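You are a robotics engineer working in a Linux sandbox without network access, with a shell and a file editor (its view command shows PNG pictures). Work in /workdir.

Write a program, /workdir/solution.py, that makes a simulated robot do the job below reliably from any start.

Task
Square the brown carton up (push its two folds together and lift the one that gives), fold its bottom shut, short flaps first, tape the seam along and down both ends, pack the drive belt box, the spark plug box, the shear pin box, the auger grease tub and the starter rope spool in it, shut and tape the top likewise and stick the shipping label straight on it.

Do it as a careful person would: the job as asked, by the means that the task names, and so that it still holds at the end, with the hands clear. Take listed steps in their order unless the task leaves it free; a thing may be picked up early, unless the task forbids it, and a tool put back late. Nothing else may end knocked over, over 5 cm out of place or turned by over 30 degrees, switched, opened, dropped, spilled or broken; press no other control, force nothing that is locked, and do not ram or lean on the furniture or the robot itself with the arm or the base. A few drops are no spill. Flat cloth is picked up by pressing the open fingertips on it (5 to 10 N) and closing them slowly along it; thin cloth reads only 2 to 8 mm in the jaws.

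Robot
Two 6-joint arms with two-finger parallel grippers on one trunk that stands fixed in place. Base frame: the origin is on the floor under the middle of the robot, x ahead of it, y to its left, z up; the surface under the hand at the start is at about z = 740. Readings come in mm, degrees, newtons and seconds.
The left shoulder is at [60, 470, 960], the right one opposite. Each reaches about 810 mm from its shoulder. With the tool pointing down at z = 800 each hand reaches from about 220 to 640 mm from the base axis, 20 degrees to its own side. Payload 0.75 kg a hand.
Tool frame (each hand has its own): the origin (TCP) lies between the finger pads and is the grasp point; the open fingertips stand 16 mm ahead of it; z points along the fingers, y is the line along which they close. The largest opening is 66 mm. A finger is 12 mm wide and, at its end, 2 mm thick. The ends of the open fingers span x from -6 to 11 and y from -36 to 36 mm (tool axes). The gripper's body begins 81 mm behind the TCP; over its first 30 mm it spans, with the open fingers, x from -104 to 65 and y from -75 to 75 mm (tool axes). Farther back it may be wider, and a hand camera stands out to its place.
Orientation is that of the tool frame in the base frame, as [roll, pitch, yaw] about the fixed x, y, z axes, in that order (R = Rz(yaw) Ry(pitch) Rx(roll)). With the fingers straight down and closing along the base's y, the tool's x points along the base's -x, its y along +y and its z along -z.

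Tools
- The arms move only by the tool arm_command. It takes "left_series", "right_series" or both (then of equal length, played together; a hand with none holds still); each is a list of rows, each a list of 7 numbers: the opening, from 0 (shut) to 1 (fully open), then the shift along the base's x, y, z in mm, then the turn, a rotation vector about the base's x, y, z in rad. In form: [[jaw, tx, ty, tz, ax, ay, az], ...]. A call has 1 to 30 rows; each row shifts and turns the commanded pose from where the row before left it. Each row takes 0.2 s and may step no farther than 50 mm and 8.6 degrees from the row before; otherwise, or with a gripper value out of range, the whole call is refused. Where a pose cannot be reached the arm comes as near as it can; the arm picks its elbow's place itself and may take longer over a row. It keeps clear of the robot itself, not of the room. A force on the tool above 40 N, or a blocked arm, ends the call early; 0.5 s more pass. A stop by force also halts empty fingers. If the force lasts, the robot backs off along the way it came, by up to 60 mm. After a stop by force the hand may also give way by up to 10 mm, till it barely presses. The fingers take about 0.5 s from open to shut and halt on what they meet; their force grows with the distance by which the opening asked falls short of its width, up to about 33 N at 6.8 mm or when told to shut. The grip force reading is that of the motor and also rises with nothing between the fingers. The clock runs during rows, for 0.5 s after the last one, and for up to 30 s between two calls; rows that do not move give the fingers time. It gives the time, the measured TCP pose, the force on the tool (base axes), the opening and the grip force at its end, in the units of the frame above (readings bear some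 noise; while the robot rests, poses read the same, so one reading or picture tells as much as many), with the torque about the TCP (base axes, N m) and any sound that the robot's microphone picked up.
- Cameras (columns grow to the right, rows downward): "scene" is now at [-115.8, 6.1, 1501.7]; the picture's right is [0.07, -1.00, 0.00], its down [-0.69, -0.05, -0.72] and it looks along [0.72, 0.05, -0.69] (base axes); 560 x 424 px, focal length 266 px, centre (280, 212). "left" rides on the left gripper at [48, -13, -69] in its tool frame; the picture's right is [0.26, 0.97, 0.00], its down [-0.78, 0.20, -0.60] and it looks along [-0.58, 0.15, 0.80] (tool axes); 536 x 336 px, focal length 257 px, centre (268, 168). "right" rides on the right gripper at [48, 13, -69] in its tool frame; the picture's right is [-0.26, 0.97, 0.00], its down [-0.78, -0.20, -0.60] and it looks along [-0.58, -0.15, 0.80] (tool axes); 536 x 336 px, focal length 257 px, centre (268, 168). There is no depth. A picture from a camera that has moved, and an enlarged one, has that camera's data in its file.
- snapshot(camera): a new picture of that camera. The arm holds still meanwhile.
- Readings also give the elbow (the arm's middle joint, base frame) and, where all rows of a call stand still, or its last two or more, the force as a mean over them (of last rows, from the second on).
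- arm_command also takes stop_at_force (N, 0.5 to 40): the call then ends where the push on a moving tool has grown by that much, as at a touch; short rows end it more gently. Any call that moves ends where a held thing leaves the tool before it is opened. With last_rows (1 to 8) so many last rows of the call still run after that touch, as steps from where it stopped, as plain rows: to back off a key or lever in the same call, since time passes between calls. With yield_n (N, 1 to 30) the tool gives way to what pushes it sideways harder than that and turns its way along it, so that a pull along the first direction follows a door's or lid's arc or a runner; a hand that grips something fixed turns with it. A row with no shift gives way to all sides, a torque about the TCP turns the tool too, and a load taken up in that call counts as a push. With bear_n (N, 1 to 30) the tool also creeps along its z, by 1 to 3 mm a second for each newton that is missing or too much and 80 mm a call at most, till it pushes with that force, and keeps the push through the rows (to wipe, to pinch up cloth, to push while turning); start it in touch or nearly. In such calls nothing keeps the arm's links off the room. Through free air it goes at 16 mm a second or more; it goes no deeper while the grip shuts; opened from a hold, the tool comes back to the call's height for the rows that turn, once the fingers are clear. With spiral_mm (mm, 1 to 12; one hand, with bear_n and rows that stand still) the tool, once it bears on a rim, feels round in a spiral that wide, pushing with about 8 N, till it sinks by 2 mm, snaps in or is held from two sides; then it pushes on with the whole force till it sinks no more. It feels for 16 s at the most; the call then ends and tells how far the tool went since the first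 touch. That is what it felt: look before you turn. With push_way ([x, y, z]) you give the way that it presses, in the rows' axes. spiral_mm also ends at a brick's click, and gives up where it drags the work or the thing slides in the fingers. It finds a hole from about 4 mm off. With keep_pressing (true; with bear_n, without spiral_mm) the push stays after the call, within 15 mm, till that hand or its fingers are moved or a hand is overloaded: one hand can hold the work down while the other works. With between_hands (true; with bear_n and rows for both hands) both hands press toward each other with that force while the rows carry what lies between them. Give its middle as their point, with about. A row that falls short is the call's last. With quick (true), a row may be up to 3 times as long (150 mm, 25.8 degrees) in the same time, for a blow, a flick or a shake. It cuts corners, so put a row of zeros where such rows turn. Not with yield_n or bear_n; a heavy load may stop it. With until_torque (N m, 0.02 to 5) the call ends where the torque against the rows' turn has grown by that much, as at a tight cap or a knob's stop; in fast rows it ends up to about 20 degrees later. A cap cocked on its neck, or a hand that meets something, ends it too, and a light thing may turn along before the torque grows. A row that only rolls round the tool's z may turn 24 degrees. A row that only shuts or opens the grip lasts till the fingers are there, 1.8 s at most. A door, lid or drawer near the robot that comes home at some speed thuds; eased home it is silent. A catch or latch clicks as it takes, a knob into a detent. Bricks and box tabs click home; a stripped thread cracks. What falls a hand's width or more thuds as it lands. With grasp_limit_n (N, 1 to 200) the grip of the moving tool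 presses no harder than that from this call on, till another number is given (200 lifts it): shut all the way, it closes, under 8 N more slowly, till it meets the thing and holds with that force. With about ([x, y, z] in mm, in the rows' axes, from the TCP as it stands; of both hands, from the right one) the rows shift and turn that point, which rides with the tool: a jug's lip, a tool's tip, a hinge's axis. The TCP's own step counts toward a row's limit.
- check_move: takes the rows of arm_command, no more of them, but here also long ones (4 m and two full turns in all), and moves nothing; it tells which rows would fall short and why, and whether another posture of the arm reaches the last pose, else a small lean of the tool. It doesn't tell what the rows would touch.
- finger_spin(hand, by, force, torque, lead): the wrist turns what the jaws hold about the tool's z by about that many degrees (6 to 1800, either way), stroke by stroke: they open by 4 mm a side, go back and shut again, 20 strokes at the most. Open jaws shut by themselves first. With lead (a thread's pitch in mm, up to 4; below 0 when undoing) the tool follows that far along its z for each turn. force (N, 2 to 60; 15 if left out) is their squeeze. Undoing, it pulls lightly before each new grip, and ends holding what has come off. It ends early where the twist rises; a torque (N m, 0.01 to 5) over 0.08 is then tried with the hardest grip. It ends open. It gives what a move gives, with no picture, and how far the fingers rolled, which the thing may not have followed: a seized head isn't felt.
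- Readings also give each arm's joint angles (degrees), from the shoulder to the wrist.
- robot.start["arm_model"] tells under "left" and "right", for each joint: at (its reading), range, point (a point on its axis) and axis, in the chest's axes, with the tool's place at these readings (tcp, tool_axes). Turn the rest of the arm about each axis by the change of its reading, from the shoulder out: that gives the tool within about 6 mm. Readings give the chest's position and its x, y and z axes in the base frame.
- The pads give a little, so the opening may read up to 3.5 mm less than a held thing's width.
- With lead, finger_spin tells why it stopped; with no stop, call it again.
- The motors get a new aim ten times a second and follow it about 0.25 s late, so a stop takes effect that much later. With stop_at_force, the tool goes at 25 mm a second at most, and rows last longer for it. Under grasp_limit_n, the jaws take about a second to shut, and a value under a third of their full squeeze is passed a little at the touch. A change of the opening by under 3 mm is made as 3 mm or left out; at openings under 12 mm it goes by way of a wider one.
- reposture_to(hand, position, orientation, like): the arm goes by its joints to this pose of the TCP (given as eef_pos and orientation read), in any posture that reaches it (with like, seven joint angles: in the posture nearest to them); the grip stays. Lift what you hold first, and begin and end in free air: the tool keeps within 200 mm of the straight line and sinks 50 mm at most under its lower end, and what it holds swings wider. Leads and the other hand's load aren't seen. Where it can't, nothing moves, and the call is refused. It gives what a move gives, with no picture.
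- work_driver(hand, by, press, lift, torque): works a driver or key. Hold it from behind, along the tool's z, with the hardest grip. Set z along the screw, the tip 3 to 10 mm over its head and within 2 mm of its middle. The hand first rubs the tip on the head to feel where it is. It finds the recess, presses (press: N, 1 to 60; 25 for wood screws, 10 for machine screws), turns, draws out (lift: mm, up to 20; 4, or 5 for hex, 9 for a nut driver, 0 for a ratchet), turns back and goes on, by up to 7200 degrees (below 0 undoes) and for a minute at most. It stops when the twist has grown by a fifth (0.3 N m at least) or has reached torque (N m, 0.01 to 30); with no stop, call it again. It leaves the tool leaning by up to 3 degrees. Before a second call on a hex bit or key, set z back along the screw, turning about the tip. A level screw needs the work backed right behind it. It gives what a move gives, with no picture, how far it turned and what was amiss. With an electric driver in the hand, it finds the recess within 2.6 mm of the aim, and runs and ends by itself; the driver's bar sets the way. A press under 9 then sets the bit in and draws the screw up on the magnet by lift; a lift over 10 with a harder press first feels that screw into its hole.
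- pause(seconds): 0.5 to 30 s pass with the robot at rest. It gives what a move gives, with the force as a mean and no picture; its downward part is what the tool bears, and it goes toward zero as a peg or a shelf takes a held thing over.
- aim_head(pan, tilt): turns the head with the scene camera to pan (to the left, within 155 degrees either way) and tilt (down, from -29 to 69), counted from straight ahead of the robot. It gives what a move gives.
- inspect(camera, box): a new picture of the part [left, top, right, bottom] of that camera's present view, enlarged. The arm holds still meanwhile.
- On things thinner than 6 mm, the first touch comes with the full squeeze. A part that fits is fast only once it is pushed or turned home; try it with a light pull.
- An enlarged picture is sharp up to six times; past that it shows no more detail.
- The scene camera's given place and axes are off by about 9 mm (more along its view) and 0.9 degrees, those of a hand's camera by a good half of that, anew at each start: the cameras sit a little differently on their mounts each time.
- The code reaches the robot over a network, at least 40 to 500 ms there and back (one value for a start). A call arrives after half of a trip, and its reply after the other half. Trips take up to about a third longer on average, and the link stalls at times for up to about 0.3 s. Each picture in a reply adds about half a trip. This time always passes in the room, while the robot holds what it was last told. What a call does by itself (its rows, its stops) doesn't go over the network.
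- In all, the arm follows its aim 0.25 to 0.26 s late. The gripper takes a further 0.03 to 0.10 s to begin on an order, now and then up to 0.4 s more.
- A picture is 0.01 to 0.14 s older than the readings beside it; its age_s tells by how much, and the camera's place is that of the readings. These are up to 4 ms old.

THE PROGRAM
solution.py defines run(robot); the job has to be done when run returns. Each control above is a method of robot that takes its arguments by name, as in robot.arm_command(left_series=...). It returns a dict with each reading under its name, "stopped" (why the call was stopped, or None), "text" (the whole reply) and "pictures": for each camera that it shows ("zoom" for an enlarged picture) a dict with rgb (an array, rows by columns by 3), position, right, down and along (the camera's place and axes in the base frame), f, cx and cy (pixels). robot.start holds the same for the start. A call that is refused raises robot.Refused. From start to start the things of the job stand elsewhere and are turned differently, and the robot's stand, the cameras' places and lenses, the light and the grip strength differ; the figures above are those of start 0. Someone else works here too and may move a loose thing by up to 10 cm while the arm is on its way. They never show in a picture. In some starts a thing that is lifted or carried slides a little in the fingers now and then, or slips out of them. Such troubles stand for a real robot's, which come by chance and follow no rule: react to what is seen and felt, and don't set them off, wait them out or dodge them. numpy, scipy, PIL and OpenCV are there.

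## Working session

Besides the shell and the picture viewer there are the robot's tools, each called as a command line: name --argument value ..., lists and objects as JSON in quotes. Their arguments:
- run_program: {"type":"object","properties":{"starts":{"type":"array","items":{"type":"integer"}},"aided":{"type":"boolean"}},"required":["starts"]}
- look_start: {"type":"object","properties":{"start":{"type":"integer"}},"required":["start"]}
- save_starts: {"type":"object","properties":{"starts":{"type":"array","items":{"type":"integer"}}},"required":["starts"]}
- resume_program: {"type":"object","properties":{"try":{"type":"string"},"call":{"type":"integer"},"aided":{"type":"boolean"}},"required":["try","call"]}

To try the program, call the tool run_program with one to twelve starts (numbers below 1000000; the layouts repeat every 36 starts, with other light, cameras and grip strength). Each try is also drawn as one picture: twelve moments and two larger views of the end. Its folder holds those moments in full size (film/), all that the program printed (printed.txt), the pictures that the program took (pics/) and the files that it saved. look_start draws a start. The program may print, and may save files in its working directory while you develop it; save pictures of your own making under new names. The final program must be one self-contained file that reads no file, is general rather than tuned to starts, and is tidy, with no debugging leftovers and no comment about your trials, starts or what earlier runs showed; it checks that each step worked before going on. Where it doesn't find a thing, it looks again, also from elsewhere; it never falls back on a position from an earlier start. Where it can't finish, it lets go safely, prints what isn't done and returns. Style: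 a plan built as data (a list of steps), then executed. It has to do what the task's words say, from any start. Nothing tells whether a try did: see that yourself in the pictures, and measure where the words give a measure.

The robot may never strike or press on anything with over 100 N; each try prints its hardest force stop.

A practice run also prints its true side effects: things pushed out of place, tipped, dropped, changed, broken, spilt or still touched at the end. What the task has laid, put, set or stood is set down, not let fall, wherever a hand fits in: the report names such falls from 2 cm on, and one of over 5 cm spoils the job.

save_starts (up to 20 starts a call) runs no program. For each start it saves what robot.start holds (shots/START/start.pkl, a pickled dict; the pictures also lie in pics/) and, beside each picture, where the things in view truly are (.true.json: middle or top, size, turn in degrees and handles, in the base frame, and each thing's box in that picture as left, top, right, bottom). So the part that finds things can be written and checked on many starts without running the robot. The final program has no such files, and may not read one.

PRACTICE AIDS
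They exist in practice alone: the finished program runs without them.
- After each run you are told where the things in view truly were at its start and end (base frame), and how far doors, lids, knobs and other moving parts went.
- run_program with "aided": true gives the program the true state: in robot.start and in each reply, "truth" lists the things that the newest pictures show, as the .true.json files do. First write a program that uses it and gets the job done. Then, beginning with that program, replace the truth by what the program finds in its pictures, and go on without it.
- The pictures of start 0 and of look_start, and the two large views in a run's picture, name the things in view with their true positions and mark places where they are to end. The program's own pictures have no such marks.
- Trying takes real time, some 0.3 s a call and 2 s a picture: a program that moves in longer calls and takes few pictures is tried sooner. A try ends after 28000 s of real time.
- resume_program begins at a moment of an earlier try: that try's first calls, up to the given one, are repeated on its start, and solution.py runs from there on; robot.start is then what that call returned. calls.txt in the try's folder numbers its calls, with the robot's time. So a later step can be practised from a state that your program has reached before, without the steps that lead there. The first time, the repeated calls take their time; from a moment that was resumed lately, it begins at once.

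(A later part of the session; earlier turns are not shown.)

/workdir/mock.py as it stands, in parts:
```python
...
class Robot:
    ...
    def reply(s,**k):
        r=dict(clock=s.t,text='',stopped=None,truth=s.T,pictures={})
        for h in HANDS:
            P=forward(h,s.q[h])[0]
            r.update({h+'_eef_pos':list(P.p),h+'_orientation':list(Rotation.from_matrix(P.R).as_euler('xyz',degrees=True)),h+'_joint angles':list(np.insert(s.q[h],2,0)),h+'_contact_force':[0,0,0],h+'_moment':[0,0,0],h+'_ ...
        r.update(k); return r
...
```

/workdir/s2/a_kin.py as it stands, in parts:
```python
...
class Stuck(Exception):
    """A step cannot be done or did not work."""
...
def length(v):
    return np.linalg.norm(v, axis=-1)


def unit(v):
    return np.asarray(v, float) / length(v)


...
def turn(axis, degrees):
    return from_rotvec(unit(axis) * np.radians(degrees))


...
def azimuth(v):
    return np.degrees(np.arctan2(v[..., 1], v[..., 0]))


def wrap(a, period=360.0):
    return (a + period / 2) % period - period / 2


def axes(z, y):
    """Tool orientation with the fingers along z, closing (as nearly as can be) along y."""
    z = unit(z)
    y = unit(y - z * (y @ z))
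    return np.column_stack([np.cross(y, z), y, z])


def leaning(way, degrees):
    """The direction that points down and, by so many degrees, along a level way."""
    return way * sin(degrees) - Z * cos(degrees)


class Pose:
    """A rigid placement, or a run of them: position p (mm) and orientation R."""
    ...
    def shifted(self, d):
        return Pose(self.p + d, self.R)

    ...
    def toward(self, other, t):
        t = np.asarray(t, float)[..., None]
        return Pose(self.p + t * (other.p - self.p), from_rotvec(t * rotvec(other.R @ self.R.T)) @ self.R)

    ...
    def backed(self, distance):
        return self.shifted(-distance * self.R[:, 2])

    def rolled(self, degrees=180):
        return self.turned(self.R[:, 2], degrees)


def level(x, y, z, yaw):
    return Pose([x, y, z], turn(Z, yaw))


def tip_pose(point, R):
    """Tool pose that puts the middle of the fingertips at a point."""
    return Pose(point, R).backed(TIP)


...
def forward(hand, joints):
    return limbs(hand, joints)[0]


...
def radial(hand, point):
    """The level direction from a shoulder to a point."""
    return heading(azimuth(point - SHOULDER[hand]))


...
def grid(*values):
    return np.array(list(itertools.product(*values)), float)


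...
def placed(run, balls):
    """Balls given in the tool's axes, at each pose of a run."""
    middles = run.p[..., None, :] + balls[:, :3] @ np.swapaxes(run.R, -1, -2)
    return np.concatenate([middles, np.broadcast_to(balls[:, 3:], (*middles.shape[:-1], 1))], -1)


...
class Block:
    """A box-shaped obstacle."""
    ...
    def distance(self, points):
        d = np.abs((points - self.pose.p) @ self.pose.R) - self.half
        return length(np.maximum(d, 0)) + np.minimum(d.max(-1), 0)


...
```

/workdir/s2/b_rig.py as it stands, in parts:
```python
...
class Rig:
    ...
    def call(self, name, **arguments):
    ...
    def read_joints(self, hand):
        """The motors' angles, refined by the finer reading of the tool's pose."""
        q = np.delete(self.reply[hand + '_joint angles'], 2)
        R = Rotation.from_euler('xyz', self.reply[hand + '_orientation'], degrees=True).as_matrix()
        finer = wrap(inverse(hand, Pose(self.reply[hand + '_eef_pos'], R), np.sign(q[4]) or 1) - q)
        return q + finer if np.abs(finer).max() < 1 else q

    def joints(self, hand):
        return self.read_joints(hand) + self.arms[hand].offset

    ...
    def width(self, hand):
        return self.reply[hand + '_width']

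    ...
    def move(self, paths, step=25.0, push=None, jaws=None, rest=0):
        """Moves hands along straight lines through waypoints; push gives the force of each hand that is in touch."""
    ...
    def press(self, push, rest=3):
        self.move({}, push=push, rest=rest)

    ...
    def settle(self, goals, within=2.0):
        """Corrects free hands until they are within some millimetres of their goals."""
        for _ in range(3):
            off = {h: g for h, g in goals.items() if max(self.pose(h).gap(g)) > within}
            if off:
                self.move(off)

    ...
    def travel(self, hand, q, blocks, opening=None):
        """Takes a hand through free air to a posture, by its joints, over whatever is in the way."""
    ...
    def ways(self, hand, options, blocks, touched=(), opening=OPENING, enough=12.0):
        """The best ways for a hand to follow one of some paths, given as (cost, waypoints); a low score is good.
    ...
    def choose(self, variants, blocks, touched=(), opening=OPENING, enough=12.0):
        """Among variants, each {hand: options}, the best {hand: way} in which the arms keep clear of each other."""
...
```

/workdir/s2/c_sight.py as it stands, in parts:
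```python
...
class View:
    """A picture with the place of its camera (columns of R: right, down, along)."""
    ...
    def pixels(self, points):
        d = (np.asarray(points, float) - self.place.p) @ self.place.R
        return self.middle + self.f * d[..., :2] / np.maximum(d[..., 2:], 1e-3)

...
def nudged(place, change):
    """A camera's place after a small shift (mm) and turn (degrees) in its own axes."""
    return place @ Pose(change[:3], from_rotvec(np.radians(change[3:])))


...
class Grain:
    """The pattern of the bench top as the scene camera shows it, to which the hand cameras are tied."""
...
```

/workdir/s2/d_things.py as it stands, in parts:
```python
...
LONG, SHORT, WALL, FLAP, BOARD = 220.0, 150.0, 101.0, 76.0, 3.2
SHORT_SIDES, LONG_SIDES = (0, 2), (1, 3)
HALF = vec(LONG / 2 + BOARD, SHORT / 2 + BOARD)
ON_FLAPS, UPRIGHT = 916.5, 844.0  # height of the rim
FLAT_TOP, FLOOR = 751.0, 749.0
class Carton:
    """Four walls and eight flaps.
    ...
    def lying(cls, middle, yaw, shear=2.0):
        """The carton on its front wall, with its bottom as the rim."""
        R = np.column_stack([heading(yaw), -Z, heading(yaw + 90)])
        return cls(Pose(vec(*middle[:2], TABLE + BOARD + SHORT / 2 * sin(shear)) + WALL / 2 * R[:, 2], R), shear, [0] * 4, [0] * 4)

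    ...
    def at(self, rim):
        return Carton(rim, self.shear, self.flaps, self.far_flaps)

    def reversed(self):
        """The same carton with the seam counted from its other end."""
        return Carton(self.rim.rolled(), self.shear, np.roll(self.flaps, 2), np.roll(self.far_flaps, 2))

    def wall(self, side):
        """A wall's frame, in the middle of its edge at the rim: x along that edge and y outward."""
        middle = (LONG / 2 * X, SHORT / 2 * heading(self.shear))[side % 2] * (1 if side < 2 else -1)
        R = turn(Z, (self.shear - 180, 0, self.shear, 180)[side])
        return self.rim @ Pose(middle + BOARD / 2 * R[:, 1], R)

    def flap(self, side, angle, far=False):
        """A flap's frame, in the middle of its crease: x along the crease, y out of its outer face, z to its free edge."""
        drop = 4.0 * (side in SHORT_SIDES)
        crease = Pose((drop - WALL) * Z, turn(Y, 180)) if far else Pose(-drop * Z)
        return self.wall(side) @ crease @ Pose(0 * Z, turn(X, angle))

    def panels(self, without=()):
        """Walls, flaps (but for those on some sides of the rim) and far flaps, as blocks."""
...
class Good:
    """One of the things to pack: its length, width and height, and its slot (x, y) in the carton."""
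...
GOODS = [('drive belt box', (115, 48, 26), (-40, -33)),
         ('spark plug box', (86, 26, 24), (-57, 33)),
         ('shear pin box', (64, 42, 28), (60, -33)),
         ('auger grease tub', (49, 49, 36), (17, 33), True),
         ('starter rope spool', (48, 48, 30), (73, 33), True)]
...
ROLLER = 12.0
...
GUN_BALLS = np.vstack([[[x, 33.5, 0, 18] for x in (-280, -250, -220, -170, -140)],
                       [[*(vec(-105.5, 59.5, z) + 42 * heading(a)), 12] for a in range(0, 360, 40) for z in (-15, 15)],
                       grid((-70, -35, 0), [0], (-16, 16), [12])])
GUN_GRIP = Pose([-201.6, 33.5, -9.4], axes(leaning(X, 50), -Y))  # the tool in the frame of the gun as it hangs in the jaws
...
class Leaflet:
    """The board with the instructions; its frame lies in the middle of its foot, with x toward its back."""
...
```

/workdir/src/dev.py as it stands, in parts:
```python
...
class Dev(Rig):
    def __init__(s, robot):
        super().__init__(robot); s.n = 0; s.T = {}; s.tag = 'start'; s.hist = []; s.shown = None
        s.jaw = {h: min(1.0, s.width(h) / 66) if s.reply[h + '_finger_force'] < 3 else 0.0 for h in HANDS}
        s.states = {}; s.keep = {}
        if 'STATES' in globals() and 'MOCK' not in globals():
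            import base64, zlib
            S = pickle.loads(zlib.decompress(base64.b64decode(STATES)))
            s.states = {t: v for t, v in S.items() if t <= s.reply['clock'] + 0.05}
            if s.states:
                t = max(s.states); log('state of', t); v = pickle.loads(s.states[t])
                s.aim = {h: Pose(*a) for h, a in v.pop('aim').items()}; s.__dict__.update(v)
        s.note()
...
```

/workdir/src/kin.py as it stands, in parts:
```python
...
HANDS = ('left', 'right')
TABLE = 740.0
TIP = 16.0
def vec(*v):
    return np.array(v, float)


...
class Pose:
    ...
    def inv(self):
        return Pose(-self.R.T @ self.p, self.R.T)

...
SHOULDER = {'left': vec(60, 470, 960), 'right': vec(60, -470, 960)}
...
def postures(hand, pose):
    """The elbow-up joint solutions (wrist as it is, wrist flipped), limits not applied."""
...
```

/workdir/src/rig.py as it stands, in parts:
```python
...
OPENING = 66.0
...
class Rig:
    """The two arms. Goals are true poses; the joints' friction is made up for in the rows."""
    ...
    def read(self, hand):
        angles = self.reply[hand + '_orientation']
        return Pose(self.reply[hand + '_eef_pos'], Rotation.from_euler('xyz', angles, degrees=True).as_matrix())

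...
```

```bash
cd /workdir; python3 - <<'EOF'
s=open('s2/d_things.py').read()
s=s.replace('''    def reversed(self):
        """The same carton with the seam counted from its other end."""
        return Carton(self.rim.rolled(), self.shear, np.roll(self.flaps, 2), np.roll(self.far_flaps, 2))
''','''    def facing_left(self):
        """The same carton with its frame turned, if need be, so that side 0 is the one for the left hand."""
        if cos(self.rim.yaw - 125) > 0:
            return self
        return Carton(self.rim.rolled(), self.shear, np.roll(self.flaps, 2), np.roll(self.far_flaps, 2))

    def from_other_end(self):
        order = [0, 3, 2, 1]
        return Carton(self.rim @ Pose(-WALL * Z, turn(X, 180)), 180 - self.shear, self.far_flaps[order], self.flaps[order])
''')
open('s2/d_things.py','w').write(s)
EOF
cat > s2/e_eyes.py <<'EOF'


# ---------------------------------------------------------------- looking

# Postures from which the hand cameras see the bench at many angles.
SURVEY_POSTURES = {
    'left': [(24, 16, 80, 21, 75, 12), (32, 21, 72, -2, 76, 96), (39, 39, 35, 25, 90, 129), (7, 14, 104, 45, 71, 95),
             (39, 0, 110, -24, 51, 104), (51, -3, 132, -80, 36, -44), (55, 33, 48, -28, 78, -123), (63, 39, 61, -49, 89, -150)],
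    'right': [(29, 10, 90, 26, 82, -30), (46, 51, 37, 40, 88, 22), (34, -5, 92, 16, 88, 63), (22, -7, 111, 10, 53, 129),
              (50, 31, 61, -16, 62, 150), (60, 17, 78, 10, 67, 105), (72, 19, 75, -33, 75, -78), (54, 16, 97, -49, 32, -148)]}
UNSEEN = [Block(Pose([450, 0, 780]), (600, 1400, 80)), Leaflet(Pose([590, 0, TABLE])).blocks()[0]]


class Cameras:
    """Takes pictures and gives them with the true places of their cameras."""

    def __init__(self, rig):
        self.rig = rig
        self.scene_error = np.zeros(6)
        self.scene = None

    def whole(self):
        self.scene = View(self.rig.call('snapshot', camera='scene')['pictures']['scene'])
        self.scene.place = nudged(self.scene.given, self.scene_error)
        return self.scene

    def zoom(self, point, radius):
        """An enlarged picture from the scene camera that shows so many millimetres around a point."""
        size = vec(*self.scene.rgb.shape[1::-1])
        half = np.clip(self.scene.f * radius / ((point - self.scene.place.p) @ self.scene.place.R[:, 2]), 35, 200) * size / size[1]
        middle = np.clip(self.scene.pixels(point), half, size - half)
        box = [int(round(v)) for v in (*(middle - half), *(middle + half))]
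        view = View(self.rig.call('inspect', camera='scene', box=box)['pictures']['zoom'])
        view.place = nudged(view.given, self.scene_error)
        return view

    def tiles(self):
        return [self.zoom(vec(x, y, TABLE), 150) for x in (330, 580) for y in (480, 160, -160, -480)]

    def mount(self, hand, view):
        return forward(hand, self.rig.read_joints(hand)).inv() @ view.given

    def from_hand(self, hand):
        view = View(self.rig.call('snapshot', camera=hand)['pictures'][hand])
        view.place = nudged(self.rig.pose(hand) @ self.mount(hand, view), self.rig.arms[hand].mount)
        return view

    def calibrate(self):
        """Finds the joints' offsets and the cameras' true places, by tying what the hands see to what the head sees."""
        self.rig.call('aim_head', pan=0, tilt=52)
        self.scene_error = np.zeros(6)
        self.whole()
        grain, ties = Grain(self.tiles()), []
        for hand in HANDS:
            for q in SURVEY_POSTURES[hand]:
                self.rig.travel(hand, vec(*q), [STAND, *UNSEEN])
                view = self.from_hand(hand)
                tie = grain.tie(view, 7.2)
                if tie:
                    ties.append((hand, self.rig.read_joints(hand), self.mount(hand, view), *tie))
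            self.rig.travel(hand, HOME, [STAND, *UNSEEN])
            if sum(tie[0] == hand for tie in ties) < 4:
                raise Stuck(f'the {hand} camera does not find the bench')
        x = calibrate(ties, grain.place)
        for arm, own in zip(self.rig.arms.values(), x[:24].reshape(2, 12)):
            arm.offset, arm.mount = own[:6], own[6:]
        self.scene_error = x[24:]
        self.whole()
EOF
cat > s2/f_find.py <<'EOF'


class Eyes:
    """What is known of the things on the bench, and the looks that renew it."""

    def __init__(self, robot):
        self.rig = Rig(robot)
        self.cameras = Cameras(self.rig)
        self.goods = [Good(*good) for good in GOODS]
        self.carton = self.gun = self.feeder = self.leaflet = None
        self.label = None  # where it sticks, in the frame of the carton's rim
EOF
cat > s2/g_job.py <<'EOF'


# ---------------------------------------------------------------- the job

# Places (x, y, heading) where both arms can do their part.
FLAT_PLACE = (370, 45, 90)
FOLDING_PLACE = (350, 20, 140)
START_PLACE = (348, 100, 135)  # for the tape's start and for packing
FINISH_PLACE = (380, -60, 155)  # for the tape's finish and for the label
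TURNING_PLACE = (395, 70, 92)  # of the diagonal about which the carton is turned over

END = HALF[0] + ROLLER  # the roller's middle when it bears on an end wall
LABEL_PLACE = Pose([0, 33, 3], turn(Z, 180))


def on_flap(carton, side, key, face, sway, edgewise):
    """Shut fingertips on a flap's outer (1) or inner (-1) face; the key is (flap angle, way from its crease, lean)."""
    angle, reach, lean = key
    along, out, _ = carton.wall(side).R.T
    point = carton.flap(side, angle) @ vec(0, face * (6 if edgewise else 3), reach)
    return tip_pose(point, turn(out, sway) @ axes(leaning(-out, lean), -along if edgewise else out))


def on_corner(carton, corner, depth, gap, lean):
    """Open fingers astride one of the carton's upright edges, each on one wall."""
    out = carton.rim.R @ unit([*corner, 0])
    point = carton.rim @ vec(*(HALF * corner + [corner[1] * SHORT / 2 * cos(carton.shear), 0]), -depth)
    return tip_pose(point + out * (gap - OPENING / 2), axes(leaning(-out, lean), np.cross(Z, out)))


def both_rolls(cost, path):
    return [(cost, path), (cost, [pose.rolled() for pose in path])]


class Job(Eyes):
    """The steps of the job, and the checks that tell whether they are done."""

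    def __init__(self, robot):
        super().__init__(robot)
        self.done = set()

    # -------------------------------------------- getting there and back

    def obstacles(self, *without):
        things = [*self.goods, self.carton, self.gun, self.feeder, self.leaflet]
        return [STAND] + [block for thing in things if thing and thing not in without for block in thing.blocks()]

    def park(self, *hands):
        for hand in sorted(hands or HANDS, key=lambda h: -self.rig.pose(h).p[2]):
            self.rig.travel(hand, HOME, self.obstacles())

    def approach(self, choice, opening=None, watched=None):
        """Brings the hands to the starts of their chosen ways, makes sure that the work is still there, and gives the paths."""
        for hand, way in choice.items():
            self.rig.travel(hand, way.postures[0], self.obstacles(), opening)
        self.rig.settle({hand: way.path[0] for hand, way in choice.items()}, 3)
        if watched and self.has_moved(watched, next(iter(choice))):
            raise Stuck('it has been moved')
        return {hand: way.path for hand, way in choice.items()}

    def approach_carton(self, variants, opening, touched=None, enough=12.0):
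        touched = self.carton.blocks() if touched is None else touched
        choice = self.rig.choose(variants, self.obstacles(self.carton), touched, opening, enough)
        return self.approach(choice, opening, self.carton)

    def move_through(self, paths, part, **how):
        self.rig.move({hand: path[part] for hand, path in paths.items()}, **how)

    def stand_back_and_look(self, expected):
        self.carton = expected
        self.park()
        self.find_carton()

    def recover(self):
        """Draws the hands back from a step that went wrong, and looks at everything anew."""
        for hand, arm in self.rig.arms.items():
            arm.aim = None
            if np.abs(self.rig.joints(hand) - HOME).max() > 5:
                if self.rig.width(hand) < 1.5 or self.rig.reply[hand + '_finger_force'] < 3:
                    arm.held, arm.load = np.zeros((0, 4)), 0.0
                pose = self.rig.pose(hand)
                self.rig.move({hand: [pose.backed(15).shifted(10 * Z), pose.backed(50).shifted(30 * Z)]})
        self.park()
        self.find_carton()

    def survey(self):
        for hand in HANDS:
            self.rig.travel(hand, HOME, [STAND, *UNSEEN])
        self.cameras.calibrate()
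        self.find_everything()

    def knows_the_bench(self):
        return all([self.carton, self.gun, self.feeder, *(good.pose for good in self.goods)])

    # -------------------------------------------- the goods

    def pick_ways(self, hand, good, grip):
        """Ways to take a good with a grip; a box that is met a little askew comes into line as the jaws shut."""
        if good.is_round:
            stances = [(0, yaw, 0) for yaw in range(0, 360, 20)]
        else:
            stances = [(0.4 * abs(skew) + 0.5 * abs(sway), yaw + skew, sway)
                       for yaw in (0, 180) for skew in (0, -12, 12, -24, 24) for sway in (0, -14, 14)]
        options = []
        for cost, yaw, sway in stances:
            down = level(*good.pose.p, good.pose.yaw + yaw) @ Pose(abs(sway) * 0.35 * Z, turn(X, sway)) @ grip
            options.append((cost, [down.backed(30).shifted(45 * Z), down.backed(35), down, down.shifted(55 * Z)]))
        return self.rig.ways(hand, options, self.obstacles(good), good.blocks(), self.opening_for(good), 10)

    @staticmethod
    def opening_for(good):
        return min(OPENING, good.size[1] + 30)

    @staticmethod
    def grip_on(good, lean):
        return tip_pose(vec(5 * sin(lean), 0, 9 + 6 * abs(sin(lean)) - good.size[2] / 2), axes(leaning(X, lean), Y))

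    def plan_transfer(self, hand, good, targets, leans, touched=()):
        """The best grip, way to pick and way to put, for taking a good to one of some (cost, pose) targets."""
        best = np.inf, None
        for lean in leans:
            grip = self.grip_on(good, lean)
            picks = self.pick_ways(hand, good, grip)
            if not picks or picks[0].score + 0.1 * abs(lean) - 10 > best[0]:
                continue
            rise = 120 + self.carton.rim.p[2] - UPRIGHT + 65 if touched else 60
            options = [(cost, [(target @ grip).shifted(rise * Z), target @ grip]) for cost, target in targets]
            blocks = self.obstacles(good, self.carton) if touched else self.obstacles(good)
            puts = self.rig.ways(hand, options, blocks, touched, good.size[1] + 10, 10)
            if puts and picks[0].score + puts[0].score + 0.1 * abs(lean) < best[0]:
                best = picks[0].score + puts[0].score + 0.1 * abs(lean), (grip, picks[0], puts[0])
        return best[1]

    def transfer(self, hand, good, grip, pick, put):
        rig, arm = self.rig, self.rig.arms[hand]
        _, near, down, lifted = self.approach({hand: pick}, self.opening_for(good), good)[hand]
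        rig.move({hand: near})
        rig.settle({hand: near})
        rig.move({hand: down}, step=12)
        rig.grip({hand: 0})
        if not good.size[1] - 7 < rig.width(hand) < good.size[1] + 4:
            rig.grip({hand: self.opening_for(good)})
            raise Stuck(f'the jaws have missed the {good.name}')
        good.pose, arm.held = None, np.c_[grip.inv() @ good.outline(), np.full(len(good.outline()), 2)]
        rig.move({hand: lifted}, step=15)
        above, down = self.approach({hand: put})[hand]
        if rig.width(hand) < good.size[1] - 7:
            raise Stuck(f'the {good.name} has slipped out')
        rig.settle({hand: above}, 1.5)
        rig.move({hand: down.shifted(15 * Z)}, step=15)
        rig.move({hand: down}, step=6, rest=1)
        rig.grip({hand: min(OPENING, good.size[1] + 10)})
        good.pose, arm.held = down @ grip.inv(), np.zeros((0, 4))
        rig.move({hand: above}, step=15)
        self.park(hand)

    def is_at_hand(self, good):
        """Whether a good lies clear of the work on the carton, where the left hand can take it for packing."""
        return ((good.pose @ good.outline())[:, 1].min() > 315
                and all(self.pick_ways('left', good, self.grip_on(good, lean)) for lean in (-30, 30)))

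    def goods_are_at_hand(self):
        return all(good.pose and self.is_at_hand(good) for good in self.goods)

    def spots_for(self, good, hand, spots, z):
        """Poses for a good on free spots, lying along the arm's reach, with costs that favour room around it."""
        others, targets = self.obstacles(good, self.carton), []
        for x, y, cost in spots:
            pose = level(x, y, z + good.size[2] / 2 + 1, azimuth(vec(x, y, 0) - SHOULDER[hand]))
            room = min(block.distance(pose @ good.outline()).min() for block in others)
            if room > 20:
                targets += [(cost + 0.4 * max(0, 50 - room), stance) for stance in (pose, pose.rolled())]
        return sorted(targets, key=lambda target: target[0])[:16]

    def put_a_good_aside(self):
        """Moves one good to the left of the bench; one that is too far off goes first onto the flat carton."""
        self.find_goods(self.goods)
        waiting = [good for good in self.goods if not self.is_at_hand(good)]
        aside = [(x, y, 0.03 * (540 - y)) for x, y in grid(range(270, 540, 20), range(380, 545, 20))
                 if 260 < length(vec(x, y) - SHOULDER['left'][:2]) < 470]
        halfway = [(x, y, 0.03 * abs(y - 40)) for x, y in grid(range(280, 440, 25), range(-50, 100, 25))
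                   if self.carton.blocks()[0].distance(vec(x, y, TABLE + 5) + 50 * grid((-1, 1), (-1, 1), [0])).max() < 0]
        moves = [('left', good, aside, TABLE) for good in sorted(waiting, key=lambda good: -good.pose.p[1])]
        moves += [('right', good, halfway, FLAT_TOP) for good in waiting if good.pose.p[1] < 150]
        moves += [('left', good, aside, TABLE) for good in self.goods if good not in waiting]
        for hand, good, spots, z in moves:
            plan = self.plan_transfer(hand, good, self.spots_for(good, hand, spots, z), (0, -20, 20, -35, 35, -50, 50, -62, 62))
            if plan:
                self.transfer(hand, good, *plan)
                return self.find_goods([good])
        raise Stuck('no good can be reached')

    def is_packed(self, index):
        pose = self.goods[index].pose
        return pose is not None and bool(np.all(np.abs((self.carton.rim.inv() @ pose.p)[:2]) < HALF)) and pose.p[2] < UPRIGHT - 35

    def pack(self, index):
        good, rim = self.goods[index], self.carton.rim
        self.find_goods([good])
        if self.is_packed(index):
            return
        x, y = good.slot
        sway = 16 * np.sign(y)
        low = Pose(0 * Z, turn(X, sway)) @ good.outline()
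        slot = rim @ Pose([x, y, FLOOR + 2 - low[:, 2].min() - rim.p[2]], turn(X, sway))
        plan = self.plan_transfer('left', good, [(0, slot), (0, slot.rolled())], (0, -15, 15, -27, 27, -35, 35), self.carton.blocks())
        if plan is None:
            raise Stuck(f'there is no way to pack the {good.name}')
        self.transfer('left', good, *plan)
        self.find_carton()
        self.find_goods([good])

    # -------------------------------------------- setting the carton up

    def is_at(self, place, within=12):
        x, y, yaw = place
        return length(self.carton.middle[:2] - [x, y]) < within and abs(wrap(self.carton.rim.yaw - yaw)) < within / 3

    def lies_to_hand(self):
        return self.is_at(FLAT_PLACE, 20)

    def drag_flat_carton(self):
        """Both hands press on the flat carton and draw it to its place, or as far toward it as they can."""
        start, goal = level(*self.carton.middle[:2], FLAT_TOP, self.carton.rim.yaw), level(*FLAT_PLACE[:2], FLAT_TOP, FLAT_PLACE[2])
        others, outline = self.obstacles(self.carton)[1:], grid(np.linspace(-187, 187, 9), np.linspace(-127, 127, 7), [-5])
        variants = []
        for share, lead in itertools.product((1, 0.6, 0.3), (1, 2.5, 0.4)):
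            steps = [Pose(start.toward(goal, t ** (1 / lead) * share).p, start.toward(goal, t ** lead * share).R)
                     for t in np.linspace(0, 1, 6)]
            room = [min(block.distance(step @ outline).min() for block in others) for step in steps]
            if min(room) < min(8, room[0] - 2):
                continue
            spots = {hand: steps[3].R.T @ (y * Y - 25 * X) for hand, y in zip(HANDS, (85, -85))}
            variant = {}
            for hand, spot in spots.items():
                variant[hand] = []
                for lean in (25, 38, 50):
                    way = radial(hand, steps[3] @ spot)
                    path = [tip_pose(step @ spot, axes(leaning(way, lean), np.cross(Z, way))) for step in steps]
                    variant[hand].append((30 * (1 - share) + 0.1 * lean, [path[0].shifted(40 * Z), *path, path[-1].shifted(40 * Z)]))
            variants.append(variant)
        paths = self.approach_carton(variants, 0)
        down = dict.fromkeys(HANDS, -12 * Z)
        self.move_through(paths, 1, step=10)
        self.rig.press(down)
        self.move_through(paths, slice(2, -1), step=8, push=down)
        self.move_through(paths, -1, step=10)
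        end = paths['left'][-2].p + paths['right'][-2].p - paths['left'][1].p - paths['right'][1].p
        turned = azimuth(paths['left'][-2].p - paths['right'][-2].p) - azimuth(paths['left'][1].p - paths['right'][1].p)
        middle = (paths['left'][1].p + paths['right'][1].p) / 2
        self.stand_back_and_look(self.carton.at(self.carton.rim.turned(Z, turned, middle).shifted(end / 2)))

    def is_squared(self):
        return 62 < self.carton.shear < 110

    def square_up(self):
        """The left hand backs one fold; the right pushes the other toward it and lifts it, past square, as card springs back."""
        rig, u, shear = self.rig, self.carton.rim.R[:, 0], self.carton.shear
        backed_fold = vec(*self.carton.middle[:2], TABLE) + (LONG + SHORT * cos(shear)) / 2 * u

        def backing(point, lean):
            return tip_pose(point, axes(leaning(-u, lean), u))

        def hooking(point, lean):
            R = axes(leaning(u, lean), u)
            return tip_pose(point + OPENING / 2 * R[:, 1], R)

        beside = {'left': backing(backed_fold + 16 * u, 25), 'right': hooking(backed_fold - (LONG + SHORT * cos(shear) + 16) * u, 20)}
        rig.arms['left'].opening = 0
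        choice = rig.choose([{h: [(0, [p.shifted((40 + SHORT * sin(shear)) * Z), p])] for h, p in beside.items()}],
                            self.obstacles(self.carton), self.carton.blocks())
        rig.arms['right'].opening = OPENING
        self.approach(choice, None, self.carton)
        rig.move(beside, step=12)
        rig.press(dict.fromkeys(HANDS, -4 * Z), 2)
        rig.move({'right': rig.pose('right').shifted((7.5 + SHORT * (sin(shear) - sin(2))) * Z)}, rest=2)
        rig.move({'left': rig.pose('left').shifted(-14 * u), 'right': rig.pose('right').shifted(16 * u)},
                 step=6, push={'left': -3 * Z - 8 * u, 'right': 8 * u})
        back, hook = rig.tip('left'), rig.pose('right') @ vec(0, -OPENING / 2, TIP)

        def slide(angle):
            return -0.7 * SHORT * (cos(shear) - cos(min(angle, 86))) * u

        def lifted(angle):
            point = hook + SHORT * (u * (cos(shear) - cos(angle)) + Z * (sin(angle) - sin(shear))) + slide(angle)
            return hooking(point, np.interp(angle, [20, 90], [20, 25]))

        for angle, force in ((6, 12), (12, 12), (22, 10), (35, 7), (50, 5), (68, 5), (86, 5)):
            if angle > shear:
                diagonal = unit(u * (LONG + SHORT * cos(angle)) - Z * SHORT * sin(angle))
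                rig.move({'left': backing(back + slide(angle) + 2 * (angle > 20) * Z, np.interp(angle, [30, 75], [25, 36])),
                          'right': lifted(angle)}, step=8, push={'left': -force * (diagonal @ u) * u, 'right': force * diagonal})
        rig.press({'right': 4 * u - 14 * Z}, 2)
        rig.move({'left': [rig.pose('left').shifted(70 * u + 30 * Z), rig.pose('left').shifted(130 * u + 170 * Z)]})
        for angle in (95, 105, 120, 135):
            rig.move({'right': lifted(angle)}, step=8, push={'right': 4 * u * (angle < 110) - 14 * Z})
        rig.move({'right': [lifted(angle) for angle in (120, 105, 90, 75)]}, step=12, push={'right': NO_FORCE})
        rig.move({'right': rig.pose('right').shifted(-20 * u + 50 * Z)})
        self.stand_back_and_look(Carton.lying(backed_fold + slide(86) - (LONG + SHORT * cos(82)) / 2 * u, azimuth(u), 82))

    def stands(self):
        return self.carton.stands

    def stand_up(self):
        """The right hand takes the upper bottom flap and tips the carton onto its open top flaps."""
        rig, carton = self.rig, self.carton
        start = Pose(carton.middle, carton.rim.R)
        u, _, out = start.R.T
        crease = carton.flap(3, carton.flaps[3])
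        options = []
        for slant, half_turn in itertools.product((35, 25, 45), (180, 0)):
            grip = tip_pose(crease @ (56 * Z), axes(-out * cos(slant) + u * sin(slant), Z))
            bent = grip.turned(u, 10, crease.p).turned(u, 10)
            goal = level(*FOLDING_PLACE[:2], ON_FLAPS - WALL / 2, FOLDING_PLACE[2] + half_turn)
            swing = wrap(goal.yaw - start.yaw)
            stations = [Pose([*(start.p + share * (goal.p - start.p))[:2], TABLE + z], turn(Z, part * swing) @ turn(u, tilt) @ start.R)
                        for tilt, part, z, share in ((20, 0, 125, 0), (45, 0.1, 170, 0), (70, 0.45, 185, 0.4), (90, 1, 170, 1))]
            carried = [station @ start.inv() @ grip for station in (*stations, goal)]
            options += both_rolls(0.2 * abs(slant - 35), [bent.backed(45).shifted(40 * Z), bent.backed(45), bent, *carried, carried[-1].backed(50)])
        path = self.approach_carton([{'right': options}], 56, touched=[])['right']
        rig.move({'right': path[1]})
        rig.settle({'right': path[1]})
        rig.move({'right': path[2]}, step=15)
        rig.grip({'right': 0})
        if not 0.8 < rig.width('right') < 8:
            rig.grip({'right': 56})
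            raise Stuck('the jaws have missed the flap')
        rig.move({'right': path[3:-2]}, step=20)
        rig.move({'right': path[-2]}, step=10, push={'right': -3 * Z})
        rig.grip({'right': 40})
        rig.move({'right': path[-1]})
        self.stand_back_and_look(carton.at(level(*FOLDING_PLACE[:2], ON_FLAPS, FOLDING_PLACE[2])))

    def slide_to(self, place, within=None):
        """Slides the standing carton by two opposite corners, or by one while the right hand is full."""
        carton = self.carton
        goal, depth = level(*place[:2], carton.rim.p[2], place[2]), 65 if carton.rim.p[2] > UPRIGHT + 30 else 45
        shift, spin = goal.p - carton.rim.p, np.radians(wrap(place[2] - carton.rim.yaw))
        variants, ends = [], {}
        for share, corner in itertools.product((1, 0.7, 0.45), grid((-1, 1), (-1, 1))):
            steps = [carton.at(carton.rim.toward(goal, t * share)) for t in np.linspace(0, 1, 5)]
            lever = steps[2].rim.R @ vec(*(HALF * corner), 0)
            wobble = abs(np.cross(lever, shift)[2] - 105 ** 2 * spin) / (length(shift) + 1)
            if self.gun.grip and (lever @ shift > 0 or wobble > 60) or not self.gun.grip and lever[1] < 0:
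                continue
            variant = {}
            for hand, own in zip(HANDS, [corner] if self.gun.grip else [corner, -corner]):
                variant[hand] = [option for lean in (45, 33, 22, 58) for option in both_rolls(
                    25 * (1 - share) + 0.1 * abs(lean - 45) + 0.3 * wobble * bool(self.gun.grip),
                    [on_corner(carton, own, depth - 55, 65, lean), on_corner(carton, own, depth, 28, lean),
                     *(on_corner(step, own, depth, 0, lean) for step in steps),
                     on_corner(steps[-1], own, depth, 28, lean), on_corner(steps[-1], own, depth - 55, 65, lean)])]
                ends.update({id(path): steps[-1] for _, path in variant[hand]})
            variants.append(variant)
        paths = self.approach_carton(variants, OPENING, touched=[])
        self.move_through(paths, 1, step=20)
        self.rig.settle({hand: path[1] for hand, path in paths.items()})
        self.move_through(paths, slice(2, -2), step=10)
        self.move_through(paths, slice(-2, None), step=20)
        self.stand_back_and_look(ends[id(paths['left'])])

    def is_upright(self):
        return self.carton.stands and self.carton.rim.p[2] < UPRIGHT + 15

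    def turn_over(self):
        """Both hands clamp two opposite corners and roll the carton about the diagonal between them."""
        rig, carton, depth = self.rig, self.carton, 82
        start = carton.rim @ level(0, 0, -depth, -azimuth(HALF))
        end = level(*TURNING_PLACE[:2], UPRIGHT - WALL + depth + 1, TURNING_PLACE[2])
        top = Pose([*end.p[:2], TABLE + 200], end.R)
        keys = [(start.shifted(70 * Z), 0, 40, 60), (start, 0, 40, 25), (start, 0, 40, 0), (start.shifted(40 * Z), 0, 40, 0), (top, 0, 30, 0)]
        keys += [(top, roll, 0, 0) for roll in range(0, 181, 30)]
        keys += [(end.shifted(40 * Z), 180, -28, 0), (end, 180, -28, 0), (end.shifted(15 * Z), 180, -28, 40), (end.shifted(120 * Z), 180, -28, 70)]
        signs = {'left': 1, 'right': -1}

        def clamp(hand, way, frame, roll, tilt, gap):
            out, tilt = signs[hand] * X, min(tilt, 22) if hand == 'left' else tilt
            grip = tip_pose(signs[hand] * vec(length(HALF) - 31 + gap, 11.7, 0), axes(leaning(-out, 90 - tilt), np.cross(out, Z)))
            return frame @ Pose(0 * Z, turn(X, way * roll)) @ grip

        variants = [{hand: [(0, [clamp(hand, way, *key) for key in keys])] for hand in HANDS} for way in (1, -1)]
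        paths = self.approach_carton(variants, OPENING, touched=[])
        self.move_through(paths, 1, step=20)
        rig.settle({hand: path[1] for hand, path in paths.items()})
        self.move_through(paths, 2, step=8)

        def carry(i, deeper, **how):
            inward = {hand: -signs[hand] * keys[i][0].R[:, 0] for hand in HANDS}
            rig.move({h: paths[h][i].shifted(deeper * inward[h]) for h in HANDS}, push={h: 12 * inward[h] for h in HANDS}, **how)
            return np.mean([(rig.pose(h).p - paths[h][i].p) @ inward[h] for h in HANDS])

        deeper = 0
        for _ in range(3):
            before, deeper = deeper, carry(2, deeper, rest=3)
            if deeper - before < 1.5:
                break
        if deeper > 16:
            raise Stuck('the hands find no hold on the corners')
        for i in range(3, len(keys) - 2):
            carry(i, deeper, step=14)
        self.move_through(paths, -2, step=8)
        self.move_through(paths, -1)
        turned = carton.at(end @ Pose(0 * Z, turn(X, 180)) @ start.inv() @ carton.rim).from_other_end()
        self.done -= {'start', 'finish'}
        self.stand_back_and_look(turned.at(level(*turned.rim.p[:2], UPRIGHT, turned.rim.yaw)).facing_left())

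    # -------------------------------------------- the flaps

    def bend_flaps(self, sides, keys, face, edgewise, rest):
        """Each hand leads one of two opposite flaps through some keys; the flaps spring back to a rest angle."""
        carton = self.carton
        first = face * min(face * carton.flaps[list(sides)])
        keys = [(first - face * 18, 108, keys[0][2]), (first - face * 18, 60, keys[0][2]),
                *itertools.dropwhile(lambda key: face * key[0] < face * first, keys)]
        variant = {hand: [option for sway in (0, -10, 10, -20, 20, -30, 30) for option in both_rolls(
            0.2 * abs(sway), [on_flap(carton, side, key, face, sway, edgewise) for key in keys])[:2 - edgewise]]
            for hand, side in zip(HANDS, sides)}
        paths = self.approach_carton([variant], 0, carton.panels(without=sides))
        self.move_through(paths, slice(1, None), step=12)
        carton.flaps[list(sides)] = rest
        self.stand_back_and_look(carton)

    def long_flaps_are_spread(self):
        return self.carton.flaps[list(LONG_SIDES)].max() < -9

    def spread_long_flaps(self):
        """Makes room between them for the gripper."""
        keys = [(-10, 55, 25), (-25, 52, 25), (-45, 50, 25), (-20, 60, 25), (-10, 110, 25)]
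        self.bend_flaps((3, 1), keys, -1, True, -17)

    def short_flaps_are_folded(self):
        return self.carton.flaps[list(SHORT_SIDES)].min() > 66

    def fold_short_flaps(self):
        """Bends them well past level, so that they stay down."""
        keys = [(0, 60, 15), (35, 58, 15), (70, 55, 15), (100, 55, 15), (120, 55, 8), (135, 55, 3), (148, 55, 0),
                (130, 50, 5), (90, 45, 15), (20, 100, 15)]
        self.bend_flaps(SHORT_SIDES, keys, 1, True, 78)

    def long_flaps_are_folded(self):
        return self.carton.flaps[list(LONG_SIDES)].min() > 41

    def fold_long_flaps(self):
        keys = [(0, 55, 45), (15, 55, 45), (30, 55, 45), (45, 52, 45), (60, 50, 45), (75, 48, 42), (94, 48, 42), (40, 60, 45), (10, 110, 45)]
        self.bend_flaps((3, 1), keys, 1, False, 47)

    # -------------------------------------------- the tape

    def holds_gun(self):
        return self.gun.grip is not None

    def has_left_gun(self):
        return self.gun.grip is None

    @staticmethod
    def drooping(grip, angles):
        """The tool's way while the gun's head rests on the bench and its handle swings in the jaws."""
        return [grip.shifted(190 * (grip.R[:, 0] * (1 - cos(angle)) + Z * sin(angle))) for angle in angles]

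    def take_gun(self):
        rig, arm = self.rig, self.rig.arms['right']
        self.find_gun()
        options = []
        for skew in (0, -4, 4, -8, 8, -12, 12, -16, 16):
            grip = (self.gun.pose @ tip_pose(vec(-196.5, 33.5, -16), axes(-Z, -Y))).turned(Z, skew)
            options.append((0.5 * abs(skew), [grip.shifted(80 * Z), grip, *self.drooping(grip, (10, 20, 30, 40, 50))]))
        choice = rig.choose([{'right': options}], self.obstacles(self.gun), self.gun.blocks(), 50, 6)
        path = self.approach(choice, 50, self.gun)['right']
        rig.move({'right': path[1]}, step=15)
        rig.settle({'right': path[1]}, 1.5)
        rig.grip({'right': 0})
        if not 14 < rig.width('right') < 28:
            rig.grip({'right': 50})
            raise Stuck('the jaws have missed the handle')
        self.gun.taken_from, self.gun.grip = path[1], GUN_GRIP
        arm.load, arm.held = 4.5, placed(GUN_GRIP.inv(), GUN_BALLS)
        rig.move({'right': [*path[2:], path[-1].shifted(90 * Z)]}, step=20)
        self.park('right')
        self.find_gun_in_hand()

    def put_gun_back(self):
        rig, arm, grip = self.rig, self.rig.arms['right'], self.gun.taken_from
        arc = self.drooping(grip, (55, 40, 30, 20, 10, 0))
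        arm.held, held = np.zeros((0, 4)), arm.held
        choice = rig.choose([{'right': [(0, [arc[0].shifted(80 * Z), *arc])]}], self.obstacles(), opening=30)
        arm.held = held
        self.approach(choice)
        rig.move({'right': arc[:4]}, step=15)
        arm.load = 2.0
        rig.move({'right': arc[4:]}, step=10)
        self.gun.grip, arm.load, arm.held = None, 0.0, np.zeros((0, 4))
        rig.grip({'right': 50})
        rig.move({'right': grip.shifted(110 * Z)})
        self.park('right')
        self.find_gun()

    def rolling(self, x, z, lean, tilt=0):
        """The tool's pose for the roller's middle at (x, z) over the seam; the handle leans back by so much."""
        gun = Pose([x, 0, z], turn(X, tilt) @ np.column_stack([-Z, -X, Y]) @ turn(Z, -lean))
        return self.carton.rim @ gun @ self.gun.grip

    def lay_strip(self, holds, opening, stroke):
        """The left hand holds the carton down while the roller follows a stroke of ((x, z, lean), push along, push down)."""
        rig, carton, along = self.rig, self.carton, self.carton.rim.R[:, 0]
        arm = rig.arms['right']
        holding = rig.choose([{'left': holds}], self.obstacles(carton), carton.panels(without=range(4)), opening)
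        path = self.approach(holding, opening, carton)['left']
        rig.move({'left': path[1:]}, step=10)
        rig.press({'left': -20 * Z})
        carton.flaps[:] = 90
        arm.held, held = np.zeros((0, 4)), arm.held
        options = [(0.5 * abs(more), [self.rolling(x, z, lean + more) for (x, z, lean), *_ in stroke]) for more in (0, -4, 4, -8, 8)]
        try:
            choice = rig.choose([{'right': options}], self.obstacles(carton), carton.blocks(), 22, 8)
        finally:
            arm.held = held
        poses = self.approach(choice)['right']
        for pose, (_, forward_push, down_push) in zip(poses[1:], stroke[1:]):
            if forward_push or down_push:
                rig.move({'right': pose}, step=5, push={'right': forward_push * along - down_push * Z}, rest=1)
            else:
                rig.move({'right': pose}, step=12)
        rig.move({'left': path[::-1][1:]}, step=15)
        self.stand_back_and_look(carton)

    def is_taped(self, part):
        return part in self.done

    def tape(self, part):
        """Lays the tape's start (up the far end and onto the top) or its finish (along the top and down the near end)."""
        rim, top = self.carton.rim, ROLLER + 1.6
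        if part == 'start':
            holds = [option for lean in (30, 20, 40) for option in both_rolls(0.2 * abs(lean - 30), [
                rim @ tip_pose(vec(45, 0, z), axes(leaning(-X, lean), Y)) for z in (85, 3)])]
            self.lay_strip(holds, OPENING, [
                ((-END - 45, 20, 50), 0, 0), ((-END - 15, -32, 57), 0, 0), ((-END, -32, 57), 11, 0), ((-END, 8, 57), 11, 0),
                ((-END + 3, 16, 50), 1, 0), ((-108, 18, 36), 1, 0), ((-100, top, 32), 2, 9), ((-60, top, 22), 2, 9),
                ((-20, top, 15), 2, 9), ((-30, 60, 15), 0, 0), ((-50, 120, 15), 0, 0)])
        else:
            way = radial('left', rim.p)
            holds = [option for lean in (55, 45, 62) for option in both_rolls(0.2 * abs(lean - 55), [
                tip_pose(rim @ vec(-30, -55, z) - back * way, axes(leaning(way, lean), np.cross(Z, way)))
                for z, back in ((70, 50), (20, 0), (4, 0))])]
            self.lay_strip(holds, 0, [
                ((-50, 80, 0), 0, 0), ((-50, top + 5, 0), 0, 0), ((-45, top, 0), 2, 9), ((20, top, -5), 2, 9), ((60, top, -20), 2, 9),
                ((105, top, -34), 2, 9), ((108, 36, -36), 0, 0), ((END + 18, 30, -48), 0, 0), ((END + 14, -2, -58), 0, 0),
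                ((END, -2, -58), -16, 0), ((END, -20, -58), -20, 0), ((END, -38, -58), -20, 0), ((END + 25, -42, -50), 0, 0),
                ((END + 30, 0, -30), 0, 0), ((END + 30, 50, -20), 0, 0), ((END - 10, 105, -10), 0, 0)])
        self.find_tape(part)

    # -------------------------------------------- the label

    def holds_label(self):
        return 'label taken' in self.done

    def take_label(self):
        """Pinches the end that stands out from the feeder, and peels the label off."""
        rig = self.rig
        self.find_feeder()
        options = [option for tilt in (20, 27, 14) for option in both_rolls(0.3 * abs(tilt - 20), [
            self.feeder.pose @ tip_pose(vec(x, 0, z), axes(leaning(X, 90 - tilt), Z))
            for x, z in ((-85, 50), (-80, 3), (-42, 0), (-45, 15), (-60, 110))])]
        choice = rig.choose([{'right': options}], self.obstacles(self.feeder), self.feeder.blocks(), 24)
        path = self.approach(choice, 24, self.feeder)['right']
        rig.move({'right': path[1]}, step=15)
        rig.settle({'right': path[1]})
        rig.move({'right': path[2]}, step=8)
        rig.grip({'right': 0})
        rig.move({'right': path[3]}, step=5)
        rig.move({'right': path[4]}, step=10)
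        self.label_grip = self.feeder.pose.inv() @ path[2]
        rig.arms['right'].held = placed(self.label_grip.inv(), grid([40], (-35, 0, 35), (-55, 0), [8]))
        if self.label_is_in_hand():
            self.done.add('label taken')

    def label_is_on(self):
        return self.label is not None

    def lay_label(self):
        """Sets the label's hanging end on the top, and lets the rest down after it."""
        rig, arm, place = self.rig, self.rig.arms['right'], self.carton.rim @ LABEL_PLACE

        def hinged(angle, back=0, up=0):
            return place @ self.label_grip.shifted(vec(99 * (1 - cos(angle)) - back, 0, 99 * sin(angle) + up))

        path = [hinged(36, up=40), *map(hinged, (36, 25, 14, 4)), hinged(4, up=5), hinged(4, 30, 5), hinged(4, 60, 50)]
        arm.held, held = np.zeros((0, 4)), arm.held
        choice = rig.choose([{'right': [(0, path)]}], self.obstacles(self.carton), self.carton.blocks(), 12)
        arm.held = held
        self.approach(choice, None, self.carton)
        rig.move({'right': path[1:5]}, step=6)
        arm.held = np.zeros((0, 4))
        rig.move({'right': path[5]}, jaws={'right': 12}, rest=4)
        rig.move({'right': path[6]}, step=5)
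        rig.move({'right': path[7]}, step=10)
        self.stand_back_and_look(self.carton)
        self.find_label()

    def label_is_pressed(self):
        return 'label pressed' in self.done

    def press_label(self):
        """Dabs the label down all over, from its middle outward."""
        label, dabs = self.carton.rim @ self.label, (0, 22, 44, -22, -44)
        variants = [{hand: [option for lean in (0, -15, 15, -30, 30) for option in both_rolls(0.2 * abs(lean), [
            label @ tip_pose(vec(x, 0, z), axes(leaning(X, lean), Y)) for x, z in ((0, 50), *((x, 0) for x in dabs), (dabs[-1], 50))])]}
            for hand in HANDS]
        (hand, path), = self.approach_carton(variants, 44).items()
        for pose in path[1:-1]:
            self.rig.move({hand: pose.shifted(8 * Z)}, step=15)
            self.rig.move({hand: pose}, step=4, push={hand: -9 * Z}, rest=3)
            self.rig.move({hand: pose.shifted(8 * Z)}, step=4)
        self.rig.move({hand: path[-1]})
        self.done.add('label pressed')
        self.stand_back_and_look(self.carton)
        self.find_label()
EOF
cat > s2/h_plan.py <<'EOF'


# ---------------------------------------------------------------- the plan

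Step = namedtuple('Step', 'title do is_done arguments tries', defaults=((), 3))


def slide(purpose, place, within):
    return Step(f'slide the carton into reach {purpose}', Job.slide_to, Job.is_at, (place, within), 5)


def shut(end):
    return [slide(f'to fold its {end}', FOLDING_PLACE, 20),
            Step(f'spread the long {end} flaps', Job.spread_long_flaps, Job.long_flaps_are_spread),
            Step(f'fold the short {end} flaps', Job.fold_short_flaps, Job.short_flaps_are_folded),
            Step(f'fold the long {end} flaps', Job.fold_long_flaps, Job.long_flaps_are_folded)]


def tape(end):
    return [slide(f'to start taping its {end}', START_PLACE, 12),
            Step('take the tape gun', Job.take_gun, Job.holds_gun),
            Step(f'tape the {end} from one end', Job.tape, Job.is_taped, ('start',)),
            slide(f'to finish taping its {end}', FINISH_PLACE, 24),
            Step(f'tape the {end} to the other end', Job.tape, Job.is_taped, ('finish',)),
            Step('put the tape gun back', Job.put_gun_back, Job.has_left_gun)]


PLAN = [Step('look over the bench', Job.survey, Job.knows_the_bench),
        Step('make room for the carton', Job.put_a_good_aside, Job.goods_are_at_hand, tries=14),
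        Step('draw the flat carton into reach', Job.drag_flat_carton, Job.lies_to_hand, tries=6),
        Step('square the carton up', Job.square_up, Job.is_squared),
        Step('stand it bottom up', Job.stand_up, Job.stands),
        *shut('bottom'),
        *tape('bottom'),
        Step('turn the carton over', Job.turn_over, Job.is_upright),
        slide('to pack it', FOLDING_PLACE, 20),
        Step('spread the long top flaps', Job.spread_long_flaps, Job.long_flaps_are_spread),
        *(Step(f'pack the {name}', Job.pack, Job.is_packed, (i,), 4) for i, (name, *_) in enumerate(GOODS)),
        *shut('top'),
        *tape('top'),
        Step('take the label', Job.take_label, Job.holds_label),
        Step('lay the label on the carton', Job.lay_label, Job.label_is_on),
        Step('press the label on', Job.press_label, Job.label_is_pressed)]


def carry_out(job, step):
    """Tries a step until its check holds; tells whether it does."""
    for _ in range(step.tries):
        if step.is_done(job, *step.arguments):
            return True
        try:
            step.do(job, *step.arguments)
        except Stuck as trouble:
            print(f'Trouble as I {step.title}: {trouble}.')
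            job.recover()
    return step.is_done(job, *step.arguments)


def run(robot):
    job = Job(robot)
    for i, step in enumerate(PLAN):
        if not carry_out(job, step):
            print('Not done:', '; '.join(step.title for step in PLAN[i:]))
            return
    print('The carton is packed, taped and labelled.')
EOF
```

```text
(no output)
```

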